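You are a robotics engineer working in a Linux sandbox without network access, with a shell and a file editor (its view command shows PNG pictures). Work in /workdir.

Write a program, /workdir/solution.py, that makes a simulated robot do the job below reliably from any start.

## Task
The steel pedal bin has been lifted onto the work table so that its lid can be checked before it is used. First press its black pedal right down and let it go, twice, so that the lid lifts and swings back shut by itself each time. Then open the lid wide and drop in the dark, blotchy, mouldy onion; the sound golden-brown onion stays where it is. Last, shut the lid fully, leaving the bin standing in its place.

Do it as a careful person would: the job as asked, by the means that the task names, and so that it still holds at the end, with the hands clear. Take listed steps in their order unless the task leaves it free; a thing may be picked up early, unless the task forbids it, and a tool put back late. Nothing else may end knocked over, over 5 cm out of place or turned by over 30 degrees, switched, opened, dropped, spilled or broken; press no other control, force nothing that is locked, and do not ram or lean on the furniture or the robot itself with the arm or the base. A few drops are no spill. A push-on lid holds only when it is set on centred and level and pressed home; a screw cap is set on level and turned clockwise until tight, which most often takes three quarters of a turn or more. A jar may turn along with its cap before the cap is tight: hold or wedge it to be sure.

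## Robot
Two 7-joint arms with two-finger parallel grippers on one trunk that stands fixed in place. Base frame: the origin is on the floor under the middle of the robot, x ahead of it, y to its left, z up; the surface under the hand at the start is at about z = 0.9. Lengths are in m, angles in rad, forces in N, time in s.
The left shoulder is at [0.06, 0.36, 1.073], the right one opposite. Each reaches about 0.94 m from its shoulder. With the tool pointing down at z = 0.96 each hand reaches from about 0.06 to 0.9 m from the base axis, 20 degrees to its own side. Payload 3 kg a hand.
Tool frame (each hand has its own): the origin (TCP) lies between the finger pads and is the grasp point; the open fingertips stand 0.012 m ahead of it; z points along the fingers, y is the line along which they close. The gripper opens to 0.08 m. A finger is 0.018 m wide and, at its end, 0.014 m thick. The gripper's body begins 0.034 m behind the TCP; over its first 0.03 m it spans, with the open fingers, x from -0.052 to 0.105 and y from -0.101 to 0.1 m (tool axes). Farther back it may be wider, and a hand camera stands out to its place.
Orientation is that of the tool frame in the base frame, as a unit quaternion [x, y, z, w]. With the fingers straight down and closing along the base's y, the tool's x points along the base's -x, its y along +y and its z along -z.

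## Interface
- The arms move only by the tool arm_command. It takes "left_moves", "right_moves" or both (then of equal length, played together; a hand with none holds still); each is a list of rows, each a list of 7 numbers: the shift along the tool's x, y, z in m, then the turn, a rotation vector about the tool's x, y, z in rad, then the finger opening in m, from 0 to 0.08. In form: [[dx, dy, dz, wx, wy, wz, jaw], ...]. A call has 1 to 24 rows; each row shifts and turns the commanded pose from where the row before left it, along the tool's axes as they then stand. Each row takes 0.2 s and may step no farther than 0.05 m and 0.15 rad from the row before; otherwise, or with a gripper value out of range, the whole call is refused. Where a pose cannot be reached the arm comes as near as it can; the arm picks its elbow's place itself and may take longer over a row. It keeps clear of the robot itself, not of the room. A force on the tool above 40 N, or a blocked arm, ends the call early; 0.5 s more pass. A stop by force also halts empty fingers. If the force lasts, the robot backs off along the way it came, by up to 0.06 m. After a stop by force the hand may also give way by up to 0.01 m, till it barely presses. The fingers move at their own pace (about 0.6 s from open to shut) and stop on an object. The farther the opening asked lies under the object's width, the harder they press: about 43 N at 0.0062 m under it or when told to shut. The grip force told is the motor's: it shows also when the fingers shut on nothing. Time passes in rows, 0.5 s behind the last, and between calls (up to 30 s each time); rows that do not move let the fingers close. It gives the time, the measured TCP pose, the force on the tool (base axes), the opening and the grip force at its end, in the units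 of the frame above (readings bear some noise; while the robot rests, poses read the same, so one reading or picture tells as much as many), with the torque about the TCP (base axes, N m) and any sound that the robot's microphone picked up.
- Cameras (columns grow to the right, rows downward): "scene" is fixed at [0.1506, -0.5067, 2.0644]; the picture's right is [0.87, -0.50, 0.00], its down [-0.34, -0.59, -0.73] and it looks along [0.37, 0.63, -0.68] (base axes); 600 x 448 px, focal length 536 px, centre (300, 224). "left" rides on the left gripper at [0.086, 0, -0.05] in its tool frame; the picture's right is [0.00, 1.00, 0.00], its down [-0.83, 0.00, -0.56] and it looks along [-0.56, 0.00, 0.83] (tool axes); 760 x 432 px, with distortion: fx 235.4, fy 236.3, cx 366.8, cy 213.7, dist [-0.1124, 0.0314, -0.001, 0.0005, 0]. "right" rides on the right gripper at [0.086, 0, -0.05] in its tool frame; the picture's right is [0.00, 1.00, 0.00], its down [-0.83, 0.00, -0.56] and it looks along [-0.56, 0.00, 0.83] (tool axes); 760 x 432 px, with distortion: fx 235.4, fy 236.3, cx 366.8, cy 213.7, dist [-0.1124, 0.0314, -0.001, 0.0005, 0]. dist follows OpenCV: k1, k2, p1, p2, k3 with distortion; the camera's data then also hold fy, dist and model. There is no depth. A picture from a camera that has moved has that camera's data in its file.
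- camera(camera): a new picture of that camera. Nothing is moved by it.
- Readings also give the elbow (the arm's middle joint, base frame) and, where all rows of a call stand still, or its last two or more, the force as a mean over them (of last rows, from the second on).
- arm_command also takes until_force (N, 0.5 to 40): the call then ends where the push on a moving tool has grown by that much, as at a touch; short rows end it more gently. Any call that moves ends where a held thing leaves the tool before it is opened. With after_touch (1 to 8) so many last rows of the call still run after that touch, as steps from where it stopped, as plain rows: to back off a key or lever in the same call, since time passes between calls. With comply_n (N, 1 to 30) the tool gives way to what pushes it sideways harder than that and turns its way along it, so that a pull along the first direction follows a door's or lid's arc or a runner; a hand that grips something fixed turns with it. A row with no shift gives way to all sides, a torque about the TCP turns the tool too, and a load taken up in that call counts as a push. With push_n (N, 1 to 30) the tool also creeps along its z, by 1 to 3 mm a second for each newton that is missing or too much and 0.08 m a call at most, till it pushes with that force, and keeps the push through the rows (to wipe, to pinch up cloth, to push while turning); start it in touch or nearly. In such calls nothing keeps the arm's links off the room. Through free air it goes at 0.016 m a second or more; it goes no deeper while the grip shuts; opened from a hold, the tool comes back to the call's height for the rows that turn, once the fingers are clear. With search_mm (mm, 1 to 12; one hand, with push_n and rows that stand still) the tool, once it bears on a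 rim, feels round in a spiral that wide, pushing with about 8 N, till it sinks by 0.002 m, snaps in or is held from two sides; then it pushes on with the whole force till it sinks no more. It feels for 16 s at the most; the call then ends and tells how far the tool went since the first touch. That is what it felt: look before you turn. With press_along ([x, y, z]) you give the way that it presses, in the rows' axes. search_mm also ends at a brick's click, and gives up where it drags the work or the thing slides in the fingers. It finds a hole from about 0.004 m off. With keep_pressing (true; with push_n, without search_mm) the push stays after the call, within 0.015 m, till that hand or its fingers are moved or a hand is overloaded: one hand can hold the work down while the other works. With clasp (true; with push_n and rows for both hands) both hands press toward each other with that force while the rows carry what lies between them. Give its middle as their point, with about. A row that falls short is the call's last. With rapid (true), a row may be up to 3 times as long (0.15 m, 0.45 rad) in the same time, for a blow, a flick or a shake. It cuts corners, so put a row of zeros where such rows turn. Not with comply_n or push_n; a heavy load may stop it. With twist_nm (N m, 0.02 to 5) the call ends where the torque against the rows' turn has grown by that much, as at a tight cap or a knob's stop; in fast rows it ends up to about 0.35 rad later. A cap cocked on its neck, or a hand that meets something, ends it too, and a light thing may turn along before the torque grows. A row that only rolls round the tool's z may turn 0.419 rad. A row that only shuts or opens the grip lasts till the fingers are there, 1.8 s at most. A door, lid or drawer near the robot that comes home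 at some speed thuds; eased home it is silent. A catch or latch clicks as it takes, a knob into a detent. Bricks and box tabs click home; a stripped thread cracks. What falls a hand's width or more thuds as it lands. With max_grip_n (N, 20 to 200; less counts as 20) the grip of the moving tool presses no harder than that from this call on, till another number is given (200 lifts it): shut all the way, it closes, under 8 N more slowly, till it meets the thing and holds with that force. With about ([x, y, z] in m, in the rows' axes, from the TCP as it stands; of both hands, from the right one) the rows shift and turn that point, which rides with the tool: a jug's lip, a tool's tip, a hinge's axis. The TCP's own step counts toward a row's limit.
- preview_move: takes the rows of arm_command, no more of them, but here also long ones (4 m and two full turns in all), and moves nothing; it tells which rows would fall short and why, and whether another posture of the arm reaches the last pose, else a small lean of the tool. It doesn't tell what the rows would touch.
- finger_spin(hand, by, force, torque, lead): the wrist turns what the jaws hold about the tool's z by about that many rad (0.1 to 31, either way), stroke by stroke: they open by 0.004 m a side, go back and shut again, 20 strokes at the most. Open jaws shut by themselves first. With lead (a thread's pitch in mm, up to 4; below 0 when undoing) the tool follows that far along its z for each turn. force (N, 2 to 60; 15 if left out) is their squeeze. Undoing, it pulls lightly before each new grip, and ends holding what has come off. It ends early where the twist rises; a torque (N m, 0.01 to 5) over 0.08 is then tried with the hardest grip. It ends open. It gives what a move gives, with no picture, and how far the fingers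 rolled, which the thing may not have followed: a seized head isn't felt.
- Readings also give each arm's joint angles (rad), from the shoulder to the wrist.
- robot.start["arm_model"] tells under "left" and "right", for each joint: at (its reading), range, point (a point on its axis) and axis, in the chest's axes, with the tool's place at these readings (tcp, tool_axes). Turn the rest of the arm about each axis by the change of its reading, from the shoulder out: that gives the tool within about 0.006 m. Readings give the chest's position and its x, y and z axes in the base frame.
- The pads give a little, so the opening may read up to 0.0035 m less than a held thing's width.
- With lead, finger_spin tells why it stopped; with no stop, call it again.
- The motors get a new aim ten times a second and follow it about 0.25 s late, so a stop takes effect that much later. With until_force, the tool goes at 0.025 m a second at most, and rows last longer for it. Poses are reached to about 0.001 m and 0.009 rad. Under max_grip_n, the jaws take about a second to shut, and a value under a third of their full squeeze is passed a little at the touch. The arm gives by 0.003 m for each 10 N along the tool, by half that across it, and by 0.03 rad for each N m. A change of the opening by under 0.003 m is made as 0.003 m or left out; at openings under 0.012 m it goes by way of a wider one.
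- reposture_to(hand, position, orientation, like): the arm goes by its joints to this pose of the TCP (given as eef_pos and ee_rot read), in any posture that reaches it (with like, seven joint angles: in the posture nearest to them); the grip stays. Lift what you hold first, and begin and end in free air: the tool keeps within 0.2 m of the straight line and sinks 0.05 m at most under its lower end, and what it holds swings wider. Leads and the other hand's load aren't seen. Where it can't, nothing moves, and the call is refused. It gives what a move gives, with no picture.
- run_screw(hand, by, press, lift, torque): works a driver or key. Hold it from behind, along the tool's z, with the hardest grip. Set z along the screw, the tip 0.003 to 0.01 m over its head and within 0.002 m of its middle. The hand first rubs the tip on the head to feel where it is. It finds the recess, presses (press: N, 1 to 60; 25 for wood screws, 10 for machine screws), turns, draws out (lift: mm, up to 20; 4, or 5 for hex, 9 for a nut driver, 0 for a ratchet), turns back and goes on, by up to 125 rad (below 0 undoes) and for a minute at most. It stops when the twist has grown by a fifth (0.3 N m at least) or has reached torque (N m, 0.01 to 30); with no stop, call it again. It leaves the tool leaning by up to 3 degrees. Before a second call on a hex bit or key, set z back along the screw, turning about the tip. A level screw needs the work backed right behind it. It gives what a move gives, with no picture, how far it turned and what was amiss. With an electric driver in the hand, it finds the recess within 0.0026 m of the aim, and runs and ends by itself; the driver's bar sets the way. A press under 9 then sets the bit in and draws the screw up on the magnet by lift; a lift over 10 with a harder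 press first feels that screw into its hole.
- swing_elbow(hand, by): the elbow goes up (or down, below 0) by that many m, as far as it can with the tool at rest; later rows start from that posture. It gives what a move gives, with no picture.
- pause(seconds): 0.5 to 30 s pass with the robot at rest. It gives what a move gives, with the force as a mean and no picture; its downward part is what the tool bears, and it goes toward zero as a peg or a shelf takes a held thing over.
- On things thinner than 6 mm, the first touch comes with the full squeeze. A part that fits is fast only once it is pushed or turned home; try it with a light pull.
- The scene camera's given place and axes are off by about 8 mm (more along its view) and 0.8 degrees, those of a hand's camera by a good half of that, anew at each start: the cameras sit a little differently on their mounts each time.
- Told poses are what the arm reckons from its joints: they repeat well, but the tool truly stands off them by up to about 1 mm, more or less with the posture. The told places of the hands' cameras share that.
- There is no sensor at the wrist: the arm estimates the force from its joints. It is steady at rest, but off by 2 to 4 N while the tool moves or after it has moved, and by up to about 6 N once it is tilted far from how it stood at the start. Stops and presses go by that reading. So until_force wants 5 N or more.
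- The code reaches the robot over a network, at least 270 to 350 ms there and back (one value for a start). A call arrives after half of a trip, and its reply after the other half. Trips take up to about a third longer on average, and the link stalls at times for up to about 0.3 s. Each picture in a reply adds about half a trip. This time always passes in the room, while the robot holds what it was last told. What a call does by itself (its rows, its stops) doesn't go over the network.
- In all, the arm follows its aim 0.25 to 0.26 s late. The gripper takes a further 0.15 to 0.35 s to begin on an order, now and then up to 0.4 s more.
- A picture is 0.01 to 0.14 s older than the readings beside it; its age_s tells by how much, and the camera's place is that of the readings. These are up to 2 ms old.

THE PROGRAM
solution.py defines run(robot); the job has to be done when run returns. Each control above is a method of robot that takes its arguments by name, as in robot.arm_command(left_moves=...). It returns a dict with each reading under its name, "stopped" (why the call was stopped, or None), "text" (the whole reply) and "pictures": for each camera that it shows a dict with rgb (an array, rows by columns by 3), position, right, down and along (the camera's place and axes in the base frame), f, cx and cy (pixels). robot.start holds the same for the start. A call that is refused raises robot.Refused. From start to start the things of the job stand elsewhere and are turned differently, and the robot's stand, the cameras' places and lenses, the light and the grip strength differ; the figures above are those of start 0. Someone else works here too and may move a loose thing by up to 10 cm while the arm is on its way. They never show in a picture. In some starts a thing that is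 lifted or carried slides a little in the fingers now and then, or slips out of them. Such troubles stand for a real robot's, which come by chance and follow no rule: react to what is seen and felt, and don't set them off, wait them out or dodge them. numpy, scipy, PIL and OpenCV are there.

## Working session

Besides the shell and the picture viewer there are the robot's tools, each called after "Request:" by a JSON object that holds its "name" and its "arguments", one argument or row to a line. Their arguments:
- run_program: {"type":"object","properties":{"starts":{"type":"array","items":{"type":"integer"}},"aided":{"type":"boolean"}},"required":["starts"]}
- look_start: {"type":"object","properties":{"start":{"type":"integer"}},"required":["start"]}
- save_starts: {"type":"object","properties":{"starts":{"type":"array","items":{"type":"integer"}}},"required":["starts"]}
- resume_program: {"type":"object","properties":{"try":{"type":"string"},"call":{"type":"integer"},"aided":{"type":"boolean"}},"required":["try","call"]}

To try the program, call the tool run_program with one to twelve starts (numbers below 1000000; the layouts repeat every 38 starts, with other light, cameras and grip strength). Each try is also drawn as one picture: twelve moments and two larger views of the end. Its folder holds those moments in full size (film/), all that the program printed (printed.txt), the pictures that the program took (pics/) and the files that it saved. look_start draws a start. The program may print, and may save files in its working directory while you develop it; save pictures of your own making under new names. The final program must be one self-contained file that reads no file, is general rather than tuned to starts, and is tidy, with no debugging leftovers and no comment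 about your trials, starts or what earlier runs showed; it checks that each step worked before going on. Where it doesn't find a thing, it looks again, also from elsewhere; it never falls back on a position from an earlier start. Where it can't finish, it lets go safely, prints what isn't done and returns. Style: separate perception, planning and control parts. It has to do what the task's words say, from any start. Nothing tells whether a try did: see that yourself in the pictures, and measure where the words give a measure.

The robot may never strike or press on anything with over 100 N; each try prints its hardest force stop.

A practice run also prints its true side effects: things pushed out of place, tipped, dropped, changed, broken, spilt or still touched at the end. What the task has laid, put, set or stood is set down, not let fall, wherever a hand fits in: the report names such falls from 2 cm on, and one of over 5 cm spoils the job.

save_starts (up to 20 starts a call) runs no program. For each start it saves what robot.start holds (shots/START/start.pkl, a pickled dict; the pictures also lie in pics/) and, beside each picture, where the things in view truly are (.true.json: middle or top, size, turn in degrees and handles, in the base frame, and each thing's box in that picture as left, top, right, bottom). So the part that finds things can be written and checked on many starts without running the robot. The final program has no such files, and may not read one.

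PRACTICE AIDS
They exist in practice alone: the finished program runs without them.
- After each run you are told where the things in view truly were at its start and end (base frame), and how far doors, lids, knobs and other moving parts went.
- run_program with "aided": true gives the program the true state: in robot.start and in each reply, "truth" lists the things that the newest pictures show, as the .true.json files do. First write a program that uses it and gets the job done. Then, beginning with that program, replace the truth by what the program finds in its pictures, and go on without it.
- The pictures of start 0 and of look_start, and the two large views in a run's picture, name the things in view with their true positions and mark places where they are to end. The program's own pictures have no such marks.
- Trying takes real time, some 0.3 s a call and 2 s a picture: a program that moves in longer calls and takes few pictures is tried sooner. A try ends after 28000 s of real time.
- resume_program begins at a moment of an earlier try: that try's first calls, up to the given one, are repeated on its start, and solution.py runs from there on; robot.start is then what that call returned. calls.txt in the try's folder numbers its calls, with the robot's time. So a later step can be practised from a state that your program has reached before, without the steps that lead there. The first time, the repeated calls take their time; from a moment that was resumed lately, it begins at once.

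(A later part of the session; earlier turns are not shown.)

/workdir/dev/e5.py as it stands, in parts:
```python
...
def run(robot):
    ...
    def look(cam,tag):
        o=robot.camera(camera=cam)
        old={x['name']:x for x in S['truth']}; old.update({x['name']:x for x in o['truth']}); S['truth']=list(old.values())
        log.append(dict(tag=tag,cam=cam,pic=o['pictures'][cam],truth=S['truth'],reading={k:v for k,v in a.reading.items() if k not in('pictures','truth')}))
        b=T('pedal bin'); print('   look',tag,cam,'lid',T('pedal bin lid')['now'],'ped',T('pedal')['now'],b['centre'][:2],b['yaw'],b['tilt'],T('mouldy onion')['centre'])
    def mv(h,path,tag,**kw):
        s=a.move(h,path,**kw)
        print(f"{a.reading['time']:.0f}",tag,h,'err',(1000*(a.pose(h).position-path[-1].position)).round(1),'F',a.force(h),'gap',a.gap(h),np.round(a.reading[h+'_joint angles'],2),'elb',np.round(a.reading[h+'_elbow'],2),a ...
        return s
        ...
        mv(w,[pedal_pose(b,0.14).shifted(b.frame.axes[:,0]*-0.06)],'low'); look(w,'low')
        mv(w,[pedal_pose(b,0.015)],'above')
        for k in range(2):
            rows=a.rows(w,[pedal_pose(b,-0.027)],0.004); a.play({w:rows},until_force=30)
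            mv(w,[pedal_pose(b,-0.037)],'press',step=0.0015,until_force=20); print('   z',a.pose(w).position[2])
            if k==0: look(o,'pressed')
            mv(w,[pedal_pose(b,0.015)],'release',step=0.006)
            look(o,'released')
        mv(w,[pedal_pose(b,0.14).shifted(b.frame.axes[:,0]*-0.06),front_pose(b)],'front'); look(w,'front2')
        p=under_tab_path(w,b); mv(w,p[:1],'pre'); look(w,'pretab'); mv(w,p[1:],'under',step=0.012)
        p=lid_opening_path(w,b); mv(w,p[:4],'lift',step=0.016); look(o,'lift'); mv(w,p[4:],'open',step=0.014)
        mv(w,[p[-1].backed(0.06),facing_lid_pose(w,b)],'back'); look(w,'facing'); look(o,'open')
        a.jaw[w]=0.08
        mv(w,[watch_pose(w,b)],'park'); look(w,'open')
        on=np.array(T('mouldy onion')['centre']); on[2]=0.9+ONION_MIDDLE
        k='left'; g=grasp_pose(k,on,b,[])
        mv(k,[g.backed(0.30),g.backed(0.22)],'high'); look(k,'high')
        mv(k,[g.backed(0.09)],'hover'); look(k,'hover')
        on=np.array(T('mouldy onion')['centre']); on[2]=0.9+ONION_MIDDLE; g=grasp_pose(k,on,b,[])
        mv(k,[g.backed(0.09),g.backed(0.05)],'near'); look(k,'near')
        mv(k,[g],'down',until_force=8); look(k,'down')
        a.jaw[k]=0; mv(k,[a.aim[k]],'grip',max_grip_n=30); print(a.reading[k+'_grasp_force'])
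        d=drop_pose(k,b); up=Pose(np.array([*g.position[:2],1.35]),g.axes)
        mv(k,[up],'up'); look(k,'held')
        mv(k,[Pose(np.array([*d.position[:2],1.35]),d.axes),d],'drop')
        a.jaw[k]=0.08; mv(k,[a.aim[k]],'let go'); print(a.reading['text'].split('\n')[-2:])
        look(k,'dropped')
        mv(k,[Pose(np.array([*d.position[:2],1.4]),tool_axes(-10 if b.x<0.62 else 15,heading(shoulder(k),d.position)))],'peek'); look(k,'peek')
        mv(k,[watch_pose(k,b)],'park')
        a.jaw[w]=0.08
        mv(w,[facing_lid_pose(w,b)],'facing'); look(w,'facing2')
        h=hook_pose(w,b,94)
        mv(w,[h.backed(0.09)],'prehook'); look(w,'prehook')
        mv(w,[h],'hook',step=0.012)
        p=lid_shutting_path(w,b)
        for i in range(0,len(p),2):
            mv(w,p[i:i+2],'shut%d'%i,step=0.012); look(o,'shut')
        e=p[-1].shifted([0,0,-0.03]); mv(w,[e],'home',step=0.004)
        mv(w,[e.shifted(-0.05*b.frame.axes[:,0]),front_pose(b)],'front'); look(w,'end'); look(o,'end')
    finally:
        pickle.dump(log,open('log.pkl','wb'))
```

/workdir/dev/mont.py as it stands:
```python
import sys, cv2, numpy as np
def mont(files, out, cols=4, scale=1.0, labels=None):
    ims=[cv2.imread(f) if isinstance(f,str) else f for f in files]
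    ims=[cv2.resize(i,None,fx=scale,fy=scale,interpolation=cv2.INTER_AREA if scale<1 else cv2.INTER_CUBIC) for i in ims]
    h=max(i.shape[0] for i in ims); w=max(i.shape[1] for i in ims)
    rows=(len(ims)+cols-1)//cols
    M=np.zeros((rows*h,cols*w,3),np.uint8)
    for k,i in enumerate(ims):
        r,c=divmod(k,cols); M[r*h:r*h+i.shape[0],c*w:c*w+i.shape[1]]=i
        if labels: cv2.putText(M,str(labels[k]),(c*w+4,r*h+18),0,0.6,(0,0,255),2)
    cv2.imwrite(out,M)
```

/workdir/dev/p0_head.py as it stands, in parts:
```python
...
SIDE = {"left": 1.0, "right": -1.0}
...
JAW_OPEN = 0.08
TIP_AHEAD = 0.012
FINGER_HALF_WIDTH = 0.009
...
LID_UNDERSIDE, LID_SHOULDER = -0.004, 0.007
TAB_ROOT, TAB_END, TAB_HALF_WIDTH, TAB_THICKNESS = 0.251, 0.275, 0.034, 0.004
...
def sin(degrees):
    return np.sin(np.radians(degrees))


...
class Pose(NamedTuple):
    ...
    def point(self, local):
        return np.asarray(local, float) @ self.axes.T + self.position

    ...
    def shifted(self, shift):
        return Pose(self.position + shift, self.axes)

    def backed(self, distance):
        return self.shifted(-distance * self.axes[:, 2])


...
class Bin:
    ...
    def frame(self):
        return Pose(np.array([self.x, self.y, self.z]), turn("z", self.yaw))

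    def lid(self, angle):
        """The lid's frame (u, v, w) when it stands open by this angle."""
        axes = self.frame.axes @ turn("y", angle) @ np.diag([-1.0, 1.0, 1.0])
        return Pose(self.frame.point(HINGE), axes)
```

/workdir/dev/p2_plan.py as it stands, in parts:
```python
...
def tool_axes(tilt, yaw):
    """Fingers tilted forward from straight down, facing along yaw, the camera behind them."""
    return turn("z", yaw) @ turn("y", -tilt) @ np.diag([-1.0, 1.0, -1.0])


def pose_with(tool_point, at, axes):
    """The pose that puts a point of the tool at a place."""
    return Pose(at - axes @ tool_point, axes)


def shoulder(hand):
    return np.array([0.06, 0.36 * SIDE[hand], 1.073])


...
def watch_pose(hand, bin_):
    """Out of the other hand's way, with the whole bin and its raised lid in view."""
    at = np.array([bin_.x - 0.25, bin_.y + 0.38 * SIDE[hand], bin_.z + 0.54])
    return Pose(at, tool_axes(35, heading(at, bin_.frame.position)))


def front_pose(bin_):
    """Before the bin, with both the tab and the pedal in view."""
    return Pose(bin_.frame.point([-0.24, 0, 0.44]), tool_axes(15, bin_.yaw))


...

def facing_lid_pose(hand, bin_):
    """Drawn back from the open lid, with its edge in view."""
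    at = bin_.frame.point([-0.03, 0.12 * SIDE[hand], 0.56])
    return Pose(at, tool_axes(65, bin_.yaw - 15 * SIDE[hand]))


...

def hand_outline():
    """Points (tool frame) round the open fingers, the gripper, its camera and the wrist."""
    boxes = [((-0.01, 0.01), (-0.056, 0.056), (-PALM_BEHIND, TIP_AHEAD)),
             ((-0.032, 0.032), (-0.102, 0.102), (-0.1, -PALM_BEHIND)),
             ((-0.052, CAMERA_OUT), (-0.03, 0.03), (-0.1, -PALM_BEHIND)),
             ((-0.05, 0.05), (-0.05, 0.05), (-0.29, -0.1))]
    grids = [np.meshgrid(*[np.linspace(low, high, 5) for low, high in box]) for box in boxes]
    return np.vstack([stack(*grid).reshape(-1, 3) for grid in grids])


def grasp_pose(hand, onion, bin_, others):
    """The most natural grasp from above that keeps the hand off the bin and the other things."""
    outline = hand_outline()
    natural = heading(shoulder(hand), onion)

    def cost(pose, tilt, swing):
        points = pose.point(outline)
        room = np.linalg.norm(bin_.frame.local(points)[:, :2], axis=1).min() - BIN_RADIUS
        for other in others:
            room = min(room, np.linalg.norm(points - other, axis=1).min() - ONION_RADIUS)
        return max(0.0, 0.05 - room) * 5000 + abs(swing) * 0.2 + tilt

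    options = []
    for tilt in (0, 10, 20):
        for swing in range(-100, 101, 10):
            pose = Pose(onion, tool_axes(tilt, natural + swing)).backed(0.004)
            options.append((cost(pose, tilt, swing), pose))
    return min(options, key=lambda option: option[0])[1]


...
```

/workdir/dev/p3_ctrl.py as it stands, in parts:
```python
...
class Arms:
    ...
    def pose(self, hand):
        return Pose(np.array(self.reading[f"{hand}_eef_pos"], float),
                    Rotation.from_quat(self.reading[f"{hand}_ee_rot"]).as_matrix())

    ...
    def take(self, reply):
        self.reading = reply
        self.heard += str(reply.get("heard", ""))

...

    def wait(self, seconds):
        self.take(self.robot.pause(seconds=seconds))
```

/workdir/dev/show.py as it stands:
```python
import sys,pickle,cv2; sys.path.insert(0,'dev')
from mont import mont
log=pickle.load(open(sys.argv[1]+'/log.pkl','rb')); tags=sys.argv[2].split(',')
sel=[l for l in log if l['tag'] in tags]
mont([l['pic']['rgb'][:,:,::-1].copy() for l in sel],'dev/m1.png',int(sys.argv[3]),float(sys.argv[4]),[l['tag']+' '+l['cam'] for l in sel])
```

View /workdir/dev/m1.png

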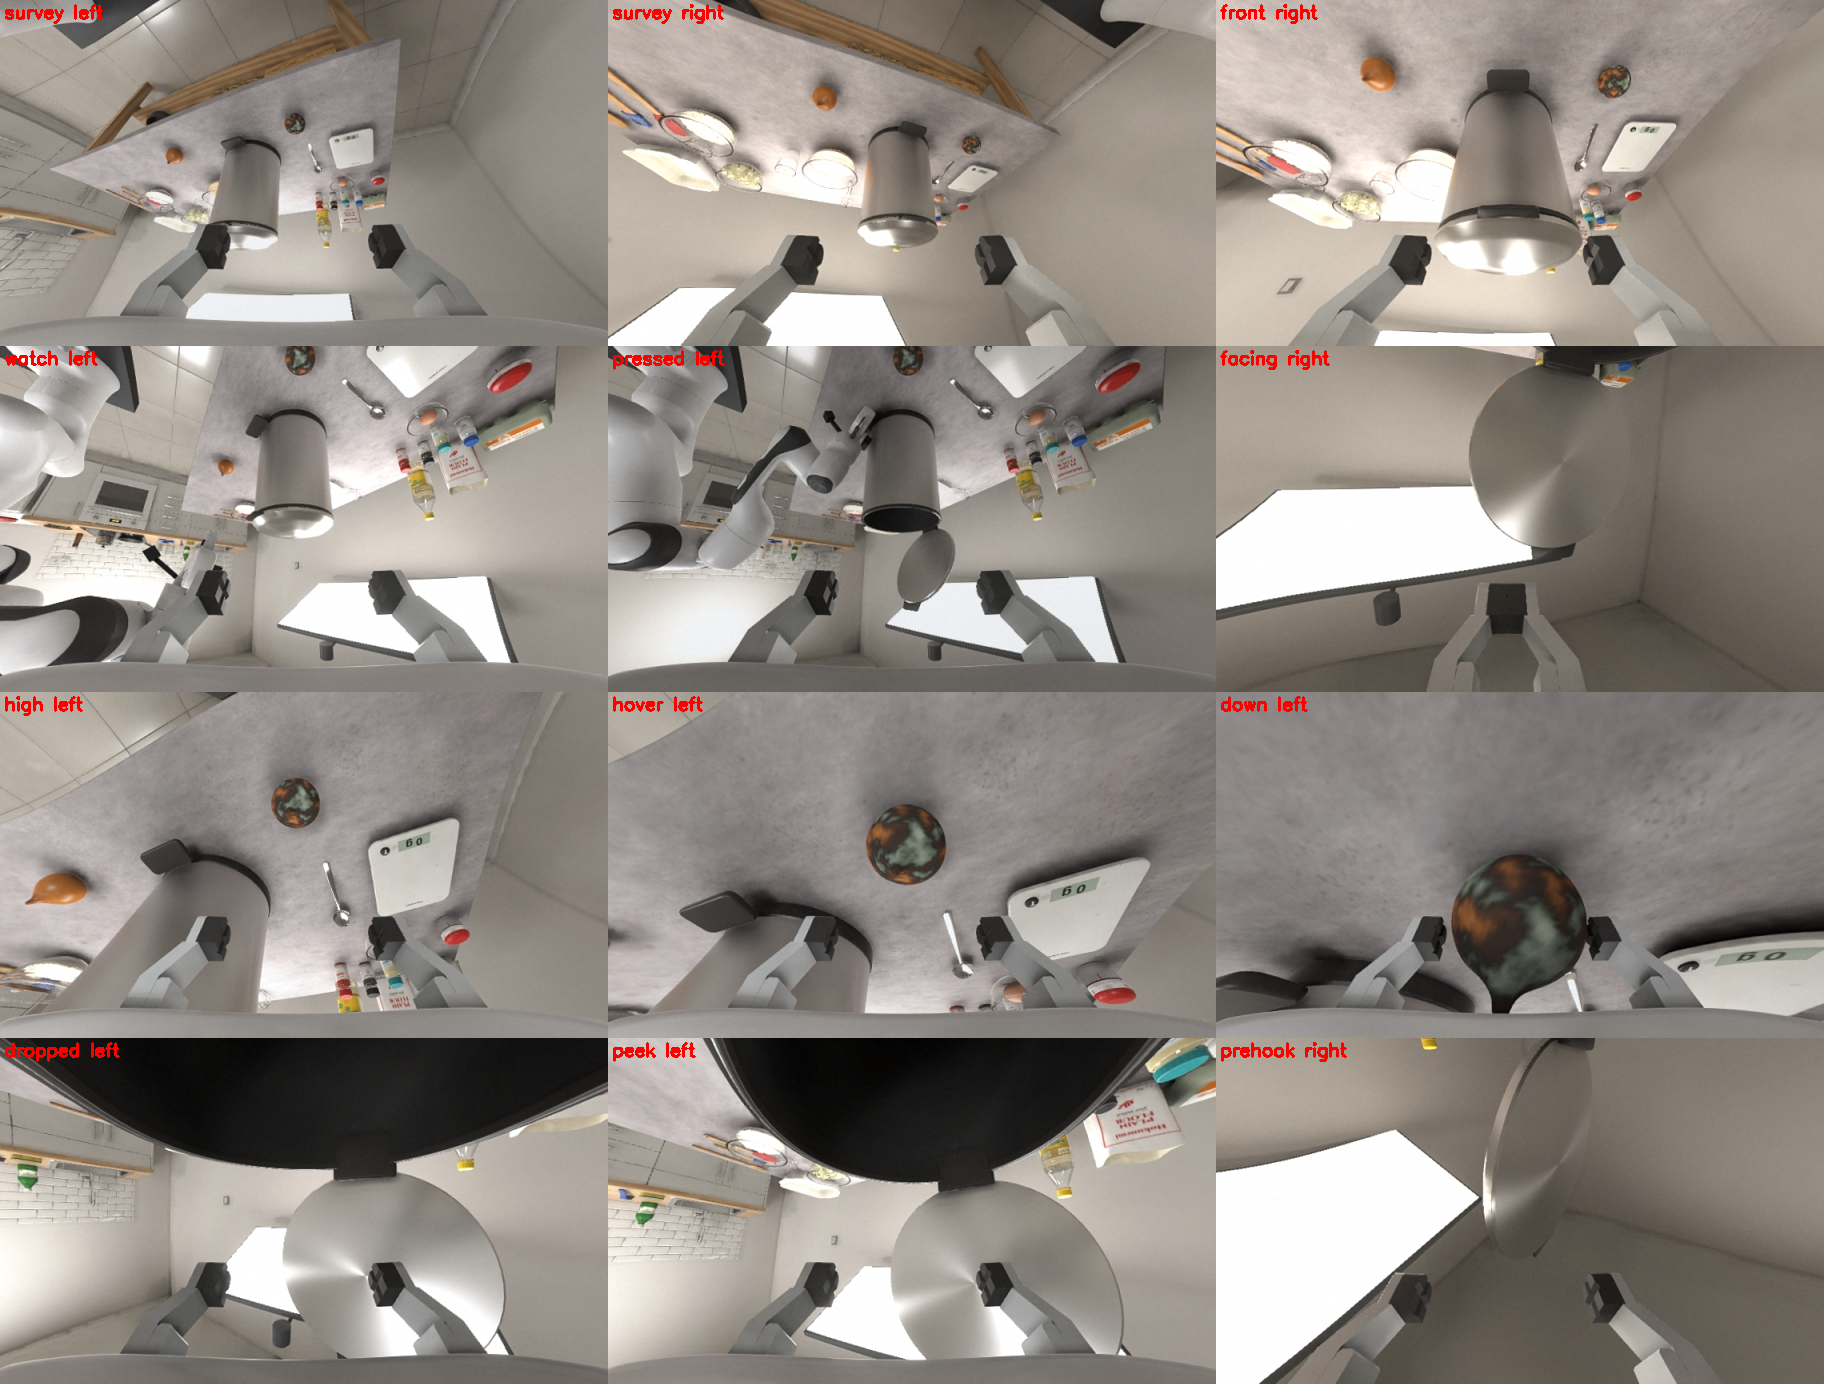

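```bash
cd /workdir; python3 - <<'E'
import re
s=open('dev/p2_plan.py').read()
a=s.index('def facing_lid_pose'); b=s.index('def hand_outline')
s=s[:a]+'''def beside_lid_pose(hand, bin_):
    """Over the rim on the hand's side, clear of the open lid."""
    at = bin_.frame.point([-0.08, 0.16 * SIDE[hand], 0.54])
    return Pose(at, tool_axes(60, bin_.yaw - 25 * SIDE[hand]))


def straddle_pose(hand, bin_, angle, u, aside, slant, w=LID_UNDERSIDE, dip=0.0):
    """Open jaws, slanted in from the hand's side, the inner fingertip at a point of the lid."""
    at = bin_.lid(angle).point([u, aside * SIDE[hand], w])
    fingertip = [-FINGER_HALF_WIDTH, -SIDE[hand] * JAW_OPEN / 2, TIP_AHEAD]
    return pose_with(fingertip, at, tool_axes(90 - dip, bin_.yaw - slant * SIDE[hand]))


def hook_pose(hand, bin_, angle):
    """Astride the side of the upright lid, touching it with neither finger."""
    return straddle_pose(hand, bin_, angle, 0.134, 0.070, 55, LID_UNDERSIDE - 0.022)


def lid_pulling_path(hand, bin_):
    """The outer finger draws the lid past its balance, and it sinks onto the inner one."""
    return [straddle_pose(hand, bin_, angle, 0.136 / sin(angle), 0.070, 55) for angle in (70, 48)]


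def lid_lowering_path(hand, bin_):
    """The inner finger slides out to the tab and bears the lid down to the rim."""
    tab = TAB_ROOT + 0.010
    near = np.linalg.norm(bin_.frame.position[:2] - shoulder(hand)[:2]) < 0.62
    dip = 25 if near else 5
    keys = [(46, 0.200, 0.068, 35), (44, 0.222, 0.040, 17), (42, 0.236, 0.018, 5),
            (38, tab, 0.014, 0), (30, tab, 0.012, 0, 0, dip * 0.4), (20, tab, 0.012, 0, 0, dip * 0.8),
            (10, tab, 0.012, 0, 0, dip), (0, tab, 0.012, 0, 0.015, dip), (0, tab, 0.012, 0, -0.018, dip),
            (0, tab + 0.05, 0.012, 0, -0.018, dip)]
    return [straddle_pose(hand, bin_, *key) for key in keys]


'''+s[b:]
s=s.replace(".backed(0.004)",".backed(0.010)")
open('dev/p2_plan.py','w').write(s)
s=open('dev/p3_ctrl.py').read()
s=s.replace('''    def wait(self''','''    def reposture(self, hand, pose):
        self.take(self.robot.reposture_to(
            hand=hand, position=pose.position.tolist(),
            orientation=Rotation.from_matrix(pose.axes).as_quat().tolist(),
            like=self.robot.start[f"{hand}_joint angles"]))
        self.aim[hand] = self.pose(hand)

    def wait(self''')
open('dev/p3_ctrl.py','w').write(s)
s=open('dev/e5.py').read()
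a=s.index("        mv(w,[p[-1].backed(0.06)"); b=s.index("        on=np.array")
s=s[:a]+'''        mv(w,[p[-1].backed(0.06),beside_lid_pose(w,b),watch_pose(w,b)],'back'); look(o,'open')
        a.jaw[w]=0.08
        a.reposture(w,watch_pose(w,b)); mv(w,[watch_pose(w,b)],'repost'); look(w,'open')
'''+s[b:]
a=s.index("        look(k,'dropped')"); b=s.index("    finally")
s=s[:a]+'''        mv(k,[Pose(np.array([*d.position[:2],1.36]),d.axes),watch_pose(k,b)],'park')
        mv(w,[front_pose(b)],'front'); look(w,'front3')
        h=hook_pose(w,b,94)
        mv(w,[beside_lid_pose(w,b),h.backed(0.09)],'prehook')
        mv(w,[h],'hook',step=0.012)
        mv(w,lid_pulling_path(w,b),'pull',step=0.01); look(o,'shut')
        p=lid_lowering_path(w,b)
        for i in range(0,8,2):
            mv(w,p[i:i+2],'shut%d'%i,step=0.012); look(o,'shut')
        mv(w,p[8:9],'home',step=0.004)
        mv(w,[p[9],Pose(b.frame.point([-0.24,0.05*SIDE[w],0.53]),p[9].axes)],'off')
        a.reposture(w,front_pose(b).shifted([0,0,0.08])); mv(w,[front_pose(b)],'front'); look(w,'end'); look(o,'end')
        mv(o,[watch_pose(o,b).shifted([0.0,0,0.5])],'short'); print(a.reading['stopped'],[l for l in a.reading['text'].split('\\n') if 'reach' in l or 'short' in l or 'command' in l])
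'''+s[b:]
s=s.replace("look(k,'near')","").replace("look(w,'pretab'); ","").replace("look(k,'held')","").replace("look(w,'front2')","").replace("; print(a.reading['text'].split('\\n')[-2:])","")
s=s.replace("    finally:\n","    finally:\n        print('.'*1900)\n")
open('dev/e5.py','w').write(s)
E
sed -i "s/print('.'\*1900)/pass/" dev/e5.py
cat dev/p0_head.py dev/p2_plan.py dev/p3_ctrl.py dev/e5.py > solution.py; python3 -c "import solution"
```

```text
(no output)
```

Request:
{"name": "run_program", "arguments": {
  "starts": [9,3],
  "aided": true
}}

```text
start 9: the program ran to its end; ended at 124 s after 63 calls; force stops 0; side effects: none; picture: runs/009_start9/film.png
truly, at the start (base frame, m): pedal middle [0.6, -0.15, 0.939], turned to -0.0 degrees (shut 0.0, open 6.0); pedal bin lid middle [0.749, -0.15, 1.263], turned to -0.0 degrees (shut 0.0, open 94.0); mouldy onion middle [0.6, 0.1, 0.939], turned -90.0 degrees; pedal bin middle [0.75, -0.15, 1.072], turned -90.0 degrees; onion middle [0.58, -0.45, 0.939], turned -90.0 degrees; kitchen scale tare button middle [0.744, 0.225, 0.919], slid to -0.0 (shut 0.0, open 0.002)
truly, at the end (base frame, m): pedal middle [0.6, -0.15, 0.939], turned to -0.0 degrees (shut 0.0, open 6.0); pedal bin lid middle [0.749, -0.15, 1.263], turned to -0.0 degrees (shut 0.0, open 94.0); pedal bin middle [0.75, -0.15, 1.072], turned -90.0 degrees
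truly, parts that move: pedal turns from 0 (shut) to 6 (open) degrees: -0 at the start, -0 to 6.5 on the way, -0 at the end; pedal bin lid turns from 0 (shut) to 94 (open) degrees: -0 at the start, -0 to 94 on the way, -0 at the end; kitchen scale tare button slides from 0 (shut) to 2 (open) mm: -0 at the start, -0 to -0 on the way, -0 at the end
] gap 0.0799 [ 0.26 -0.42 -0.11  1.73  0.4   1.42 -0.82] elb [0.01 0.38 1.4 ]  
86 front right err [-1.6 -0.2  0.4] F [-2.  -1.4  0.4] gap 0.0799 [ 0.41 -0.29  0.06  1.76 -0.1   1.44  0.48] elb [ 0.05 -0.36  1.4 ]  
   look front3 right lid 94.0 ped -0.0 [0.75, -0.15] -90.0 0 [0.782, -0.177, 0.962]
90 prehook right err [-0.7  1.6  0. ] F [-4.1 -1.1 -0.4] gap 0.0799 [ 0.37  0.48 -0.75  1.26  1.91  1.31 -1.63] elb [ 0.27 -0.34  1.32]  
93 hook right err [-1.6  1.  -0.3] F [-3.4 -1.5  0.9] gap 0.0799 [ 0.34  0.69 -0.69  0.95  1.96  1.17 -1.51] elb [ 0.31 -0.33  1.28]  
96 pull right err [-2.   1.5 -0.3] F [-3.9 -1.7  0.6] gap 0.0799 [ 0.62  0.21 -0.74  1.58  1.79  1.1  -1.75] elb [ 0.19 -0.33  1.37]  
   look shut left lid 46.9 ped -0.0 [0.75, -0.15] -90.0 0 [0.782, -0.177, 0.962]
99 shut0 right err [-2.  -0.2 -0.3] F [-3.3 -1.1  2.5] gap 0.0799 [ 0.79 -0.06 -0.51  1.65  2.53  0.03 -2.56] elb [ 0.13 -0.35  1.39]  
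   look shut left lid 43.0 ped -0.0 [0.75, -0.15] -90.0 0 [0.782, -0.177, 0.962]
104 shut2 right err [-2.4  0.2  0.2] F [-3.9  0.6  2.2] gap 0.0799 [-1.15 -0.64  1.25  1.8   2.33 -0.02 -1.72] elb [ 0.06 -0.18  1.34]  
   look shut left lid 36.4 ped -0.0 [0.75, -0.15] -90.0 0 [0.782, -0.177, 0.962]
107 shut4 right err [-2.1 -0.4 -0. ] F [-3.3  0.4  2.9] gap 0.0799 [-1.   -0.76  1.16  2.03  2.44  0.04 -1.76] elb [ 0.02 -0.16  1.32]  
   look shut left lid 19.4 ped -0.0 [0.75, -0.15] -90.0 0 [0.782, -0.177, 0.962]
109 shut6 right err [-2.3  0.1  0.4] F [-2.6 -0.5  2.5] gap 0.0799 [-1.04 -0.99  1.22  2.22  2.56  0.19 -1.67] elb [ 0.   -0.11  1.27]  
   look shut left lid 2.8 ped -0.0 [0.75, -0.15] -90.0 0 [0.782, -0.177, 0.962]
112 home right err [-2.   0.   0.1] F [-2.9  0.9  3.1] gap 0.0799 [-1.08 -1.11  1.27  2.28  2.62  0.27 -1.61] elb [ 0.   -0.08  1.24]  
115 off right err [-2.3 -0.9 -0.7] F [-3.5  0.1  3.2] gap 0.0799 [-0.09 -0.51  0.6   2.    2.07 -0.46 -1.77] elb [-0.03 -0.3   1.38]  
120 front right err [-0.2  0.2  0.6] F [-0.9  0.3  0.5] gap 0.0799 [ 0.08 -0.31  0.32  1.76  0.    1.43  0.39] elb [ 0.04 -0.34  1.4 ]  
   look end right lid -0.0 ped -0.0 [0.75, -0.15] -90.0 0 [0.782, -0.177, 0.962]
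   look end left lid -0.0 ped -0.0 [0.75, -0.15] -90.0 0 [0.782, -0.177, 0.962]
124 short left err [  -0.1   -0.2 -341.7] F [ 0.7 -0.8 -0.8] gap 0.0799 [ 0.17  0.18 -0.24  0.46  0.65  2.06 -0.6 ] elb [0.2  0.36 1.37]  
None ['left hand out of reach, approached as far as the arm can: row 5 (row 5: the arm is stretched; short by 0.034 m and 0.0 rad)']

start 3: the program ran to its end; ended at 119 s after 63 calls; force stops 2, the hardest at 45 N; side effects: bin lid is still touched; picture: runs/009_start3/film.png
truly, at the start (base frame, m): pedal middle [0.4, -0.15, 0.939], turned to -0.0 degrees (shut 0.0, open 6.0); pedal bin lid middle [0.549, -0.15, 1.263], turned to -0.0 degrees (shut 0.0, open 94.0); mouldy onion middle [0.4, 0.1, 0.939], turned -90.0 degrees; pedal bin middle [0.55, -0.15, 1.072], turned -90.0 degrees; large glass mixing bowl middle [0.7, -0.4, 0.952], turned -90.0 degrees; kitchen scale middle [0.63, 0.28, 0.909], turned -90.0 degrees; kitchen scale tare button middle [0.544, 0.225, 0.919], slid to -0.0 (shut 0.0, open 0.002); onion middle [0.38, -0.45, 0.939], turned -90.0 degrees; drinking glass middle [0.714, -0.578, 0.954], turned -90.0 degrees
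truly, at the end (base frame, m): pedal middle [0.378, -0.103, 0.939], turned to -0.0 degrees (shut 0.0, open 6.0); pedal bin lid middle [0.619, -0.17, 1.373], turned to 72.3 degrees (shut 0.0, open 94.0); mouldy onion middle [0.602, -0.124, 0.95], turned -27.0 degrees; pedal bin middle [0.522, -0.143, 1.072], turned -106.0 degrees
truly, parts that move: pedal turns from 0 (shut) to 6 (open) degrees: -0 at the start, -0 to 6.4 on the way, -0 at the end; pedal bin lid turns from 0 (shut) to 94 (open) degrees: -0 at the start, -0 to 94 on the way, 72.3 at the end; kitchen scale tare button slides from 0 (shut) to 2 (open) mm: -0 at the start, -0 to -0 on the way, -0 at the end
99 [ 0.4  -0.3  -0.51  2.04  1.54  1.03 -1.82] elb [ 0.05 -0.41  1.4 ]  
91 hook right err [-0.4  0.2  1.5] F [ 0.4 -0.4  2.1] gap 0.0799 [ 0.46 -0.14 -0.45  1.9   1.66  0.95 -1.83] elb [ 0.1  -0.38  1.4 ]  
94 pull right err [-0.4 -6.9  2.1] F [  5.5 -10.9   5.5] gap 0.0799 [ 0.42 -0.5  -0.35  2.24  1.59  0.81 -1.84] elb [-0.01 -0.42  1.39]  
   look shut left lid 71.2 ped -0.0 [0.532, -0.145] -99.0 0 [0.61, -0.117, 0.95]
97 shut0 right err [ 0.8 -8.5 -7.7] F [  5.7 -17.2 -16.7] gap 0.0791 [ 0.02 -0.68  0.28  2.28  2.39  0.09 -2.24] elb [-0.08 -0.34  1.37]  
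   look shut left lid 71.9 ped -0.0 [0.522, -0.143] -106.0 0 [0.602, -0.124, 0.95]
99 shut2 right err [ 41.6 -29.4 -11.4] F [ 3.1 -4.5  7.1] gap 0.0794 [-0.26 -0.76  0.54  2.23  2.55 -0.04 -2.21] elb [-0.09 -0.28  1.35]  stopped in row 4 (right hand): the force on the tool passed its limit at 45 N (the readings are from after the stop) (hand on the other arm); the commanded pose is now the measured one
   look shut left lid 72.4 ped -0.0 [0.522, -0.143] -106.0 0 [0.602, -0.124, 0.95]
102 shut4 right err [ 0.8  1.2 -0.3] F [-0.1  0.2  2.6] gap 0.0797 [-0.07 -0.73  0.54  2.14  2.78 -0.57 -2.37] elb [-0.1  -0.31  1.36]  
   look shut left lid 72.3 ped -0.0 [0.522, -0.143] -106.0 0 [0.602, -0.124, 0.95]
105 shut6 right err [ 0.5  1.7 -0.2] F [ 1.3 -0.3  2.6] gap 0.0797 [-0.01 -0.77  0.57  2.32  2.77 -0.53 -2.28] elb [-0.11 -0.31  1.35]  
   look shut left lid 72.3 ped -0.0 [0.522, -0.143] -106.0 0 [0.602, -0.124, 0.95]
108 home right err [ 0.5  2.7 27.4] F [2.  0.4 4.5] gap 0.0797 [ 0.07 -0.76  0.58  2.38  2.6  -0.5  -2.03] elb [-0.11 -0.33  1.35]  stopped in row 7 (right hand): the force on the tool passed its limit at 45 N (the readings are from after the stop); the commanded pose is now the measured one
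110 off right err [  37.7   -2.7 -188.6] F [ 0.  -1.4  1.3] gap 0.0797 [ 0.05 -0.93  0.58  2.44  2.85 -0.57 -2.31] elb [-0.15 -0.32  1.32]  
117 front right err [-0.   0.6  0.2] F [-0.1  1.1  1.2] gap 0.0797 [ 0.39 -0.79  0.23  2.11  0.02  1.58  0.58] elb [-0.1  -0.41  1.35]  
   look end right lid 72.4 ped -0.0 [0.522, -0.143] -106.0 0 [0.602, -0.124, 0.95]
   look end left lid 72.4 ped -0.0 [0.522, -0.143] -106.0 0 [0.602, -0.124, 0.95]
119 short left err [ 229.9 -369.1 -568.8] F [0.2 2.4 1.6] gap 0.0799 [ 0.67  0.63  0.39  0.44 -0.22  1.81  0.02] elb [0.23 0.18 1.28]  
None ['left hand out of reach, approached as far as the arm can: row 1 (row 1: the arm is stretched; short by 0.038 m and 0.0 rad)']
```

```bash
cd /workdir; sed -n 20,46p runs/009_start3/printed.txt | cut -c1-220 | sed 's/ \+/ /g'; ls runs/009_start3/film;  python3 dev/show.py runs/009_start3 shut,front3,end 4 0.6
```

```text
41 lift right err [ 1. -0.7 -0.1] F [0.6 0.3 0.3] gap 0.0 [-0.17 -1.01 0.56 2.52 0.08 0.37 0.41] elb [-0.16 -0.28 1.3 ] 
 look lift left lid 29.5 ped -0.0 [0.55, -0.15] -90.0 0 [0.4, 0.1, 0.939]
49 open right err [ 2. -0.1 -2.1] F [-0.3 -1.5 3.5] gap 0.0 [-1.08 -0.51 1.13 2.03 -0.03 -0.22 0.49] elb [ 0.07 -0.22 1.37] 
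53 back right err [ 2.9 -1.5 -0.7] F [-0.8 0.6 0.8] gap 0.0 [ 0.62 -1.01 -0.62 1.74 -0.07 1.88 -0.89] elb [-0.1 -0.53 1.3 ] 
 look open left lid 94.0 ped -0.0 [0.55, -0.15] -90.0 0 [0.4, 0.1, 0.939]
58 repost right err [-0.1 -0.1 -0.6] F [0.2 0. 1.5] gap 0.0799 [ 0.15 -0.77 -0.57 1.74 0.22 1.91 -1.21] elb [-0.1 -0.43 1.35] 
 look open right lid 94.0 ped -0.0 [0.55, -0.15] -90.0 0 [0.4, 0.1, 0.939]
62 high left err [ 0.2 0.8 -0.4] F [1.3 0.5 0. ] gap 0.0799 [ 0.36 -0.43 0.24 2.26 0.1 1.3 -0.09] elb [-0. 0.36 1.39] 
 look high left lid 94.0 ped -0.0 [0.55, -0.15] -90.0 0 [0.4, 0.1, 0.939]
64 hover left err [-0.3 0.6 -0.4] F [1.6 0.2 0.5] gap 0.0799 [ 0.37 -0.33 0.28 2.51 0.11 0.95 -0.08] elb [0.03 0.35 1.4 ] 
 look hover left lid 94.0 ped -0.0 [0.55, -0.15] -90.0 0 [0.4, 0.1, 0.939]
66 near left err [-0.5 0.5 0.5] F [ 1.2 0.1 -1.4] gap 0.0799 [ 0.36 -0.26 0.29 2.57 0.1 0.83 -0.07] elb [0.05 0.34 1.4 ] 
69 down left err [-0.5 0.2 -0.3] F [1.9 0.2 0.3] gap 0.0799 [ 0.35 -0.16 0.3 2.61 0.07 0.68 -0.05] elb [0.08 0.33 1.4 ] 
 look down left lid 94.0 ped -0.0 [0.55, -0.15] -90.0 0 [0.4, 0.1, 0.939]
71 grip left err [-0.3 0.4 -0.2] F [3.3 0.5 1.1] gap 0.071 [ 0.36 -0.16 0.3 2.61 0.08 0.68 -0.05] elb [0.08 0.33 1.4 ] 
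32.3
75 up left err [ 0.3 1.3 -0.1] F [ 2.4 -0.4 -3.5] gap 0.0705 [ 0.35 -0.33 0.23 1.68 0.08 1.78 -0.07] elb [0.03 0.35 1.4 ] 
78 drop left err [ 0.6 0.8 -0.7] F [2.5 1.2 0.3] gap 0.0705 [ 0.51 0.32 0.42 1.24 -0.15 1.34 0.09] elb [0.19 0.25 1.35] 
79 let go left err [ 0.7 0.9 -0.7] F [1.9 1. 2.7] gap 0.0799 [ 0.51 0.32 0.42 1.24 -0.15 1.34 0.09] elb [0.2 0.25 1.35] thud 
81 park left err [ 230.9 -378.9 -86.7] F [ 2. -0.7 0.3] gap 0.0799 [ 0.71 0.65 0.36 0.44 -0.26 1.81 0.07] elb [0.23 0.17 1.28] 
84 front right err [ 0.2 0.1 -0.4] F [ 0.2 -1.2 -0.3] gap 0.0799 [-0.35 -1.03 0.52 2.08 0.44 1.71 0.13] elb [-0.14 -0.24 1.3 ] 
 look front3 right lid 94.0 ped -0.0 [0.55, -0.15] -90.0 0 [0.622, -0.111, 0.95]
88 prehook right err [-0.1 0.6 1.4] F [ 1.7 -1.3 2.2] gap 0.0799 [ 0.4 -0.3 -0.51 2.04 1.54 1.03 -1.82] elb [ 0.05 -0.41 1.4 ] 
91 hook right err [-0.4 0.2 1.5] F [ 0.4 -0.4 2.1] gap 0.0799 [ 0.46 -0.14 -0.45 1.9 1.66 0.95 -1.83] elb [ 0.1 -0.38 1.4 ] 
94 pull right err [-0.4 -6.9 2.1] F [ 5.5 -10.9 5.5] gap 0.0799 [ 0.42 -0.5 -0.35 2.24 1.59 0.81 -1.84] elb [-0.01 -0.42 1.39] 
 look shut left lid 71.2 ped -0.0 [0.532, -0.145] -99.0 0 [0.61, -0.117, 0.95]
97 shut0 right err [ 0.8 -8.5 -7.7] F [ 5.7 -17.2 -16.7] gap 0.0791 [ 0.02 -0.68 0.28 2.28 2.39 0.09 -2.24] elb [-0.08 -0.34 1.37] 
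00_0s.png
01_13s.png
02_25s.png
03_30s.png
04_42s.png
05_53s.png
06_64s.png
07_78s.png
08_91s.png
09_97s.png
10_108s.png
11_119s.png
```

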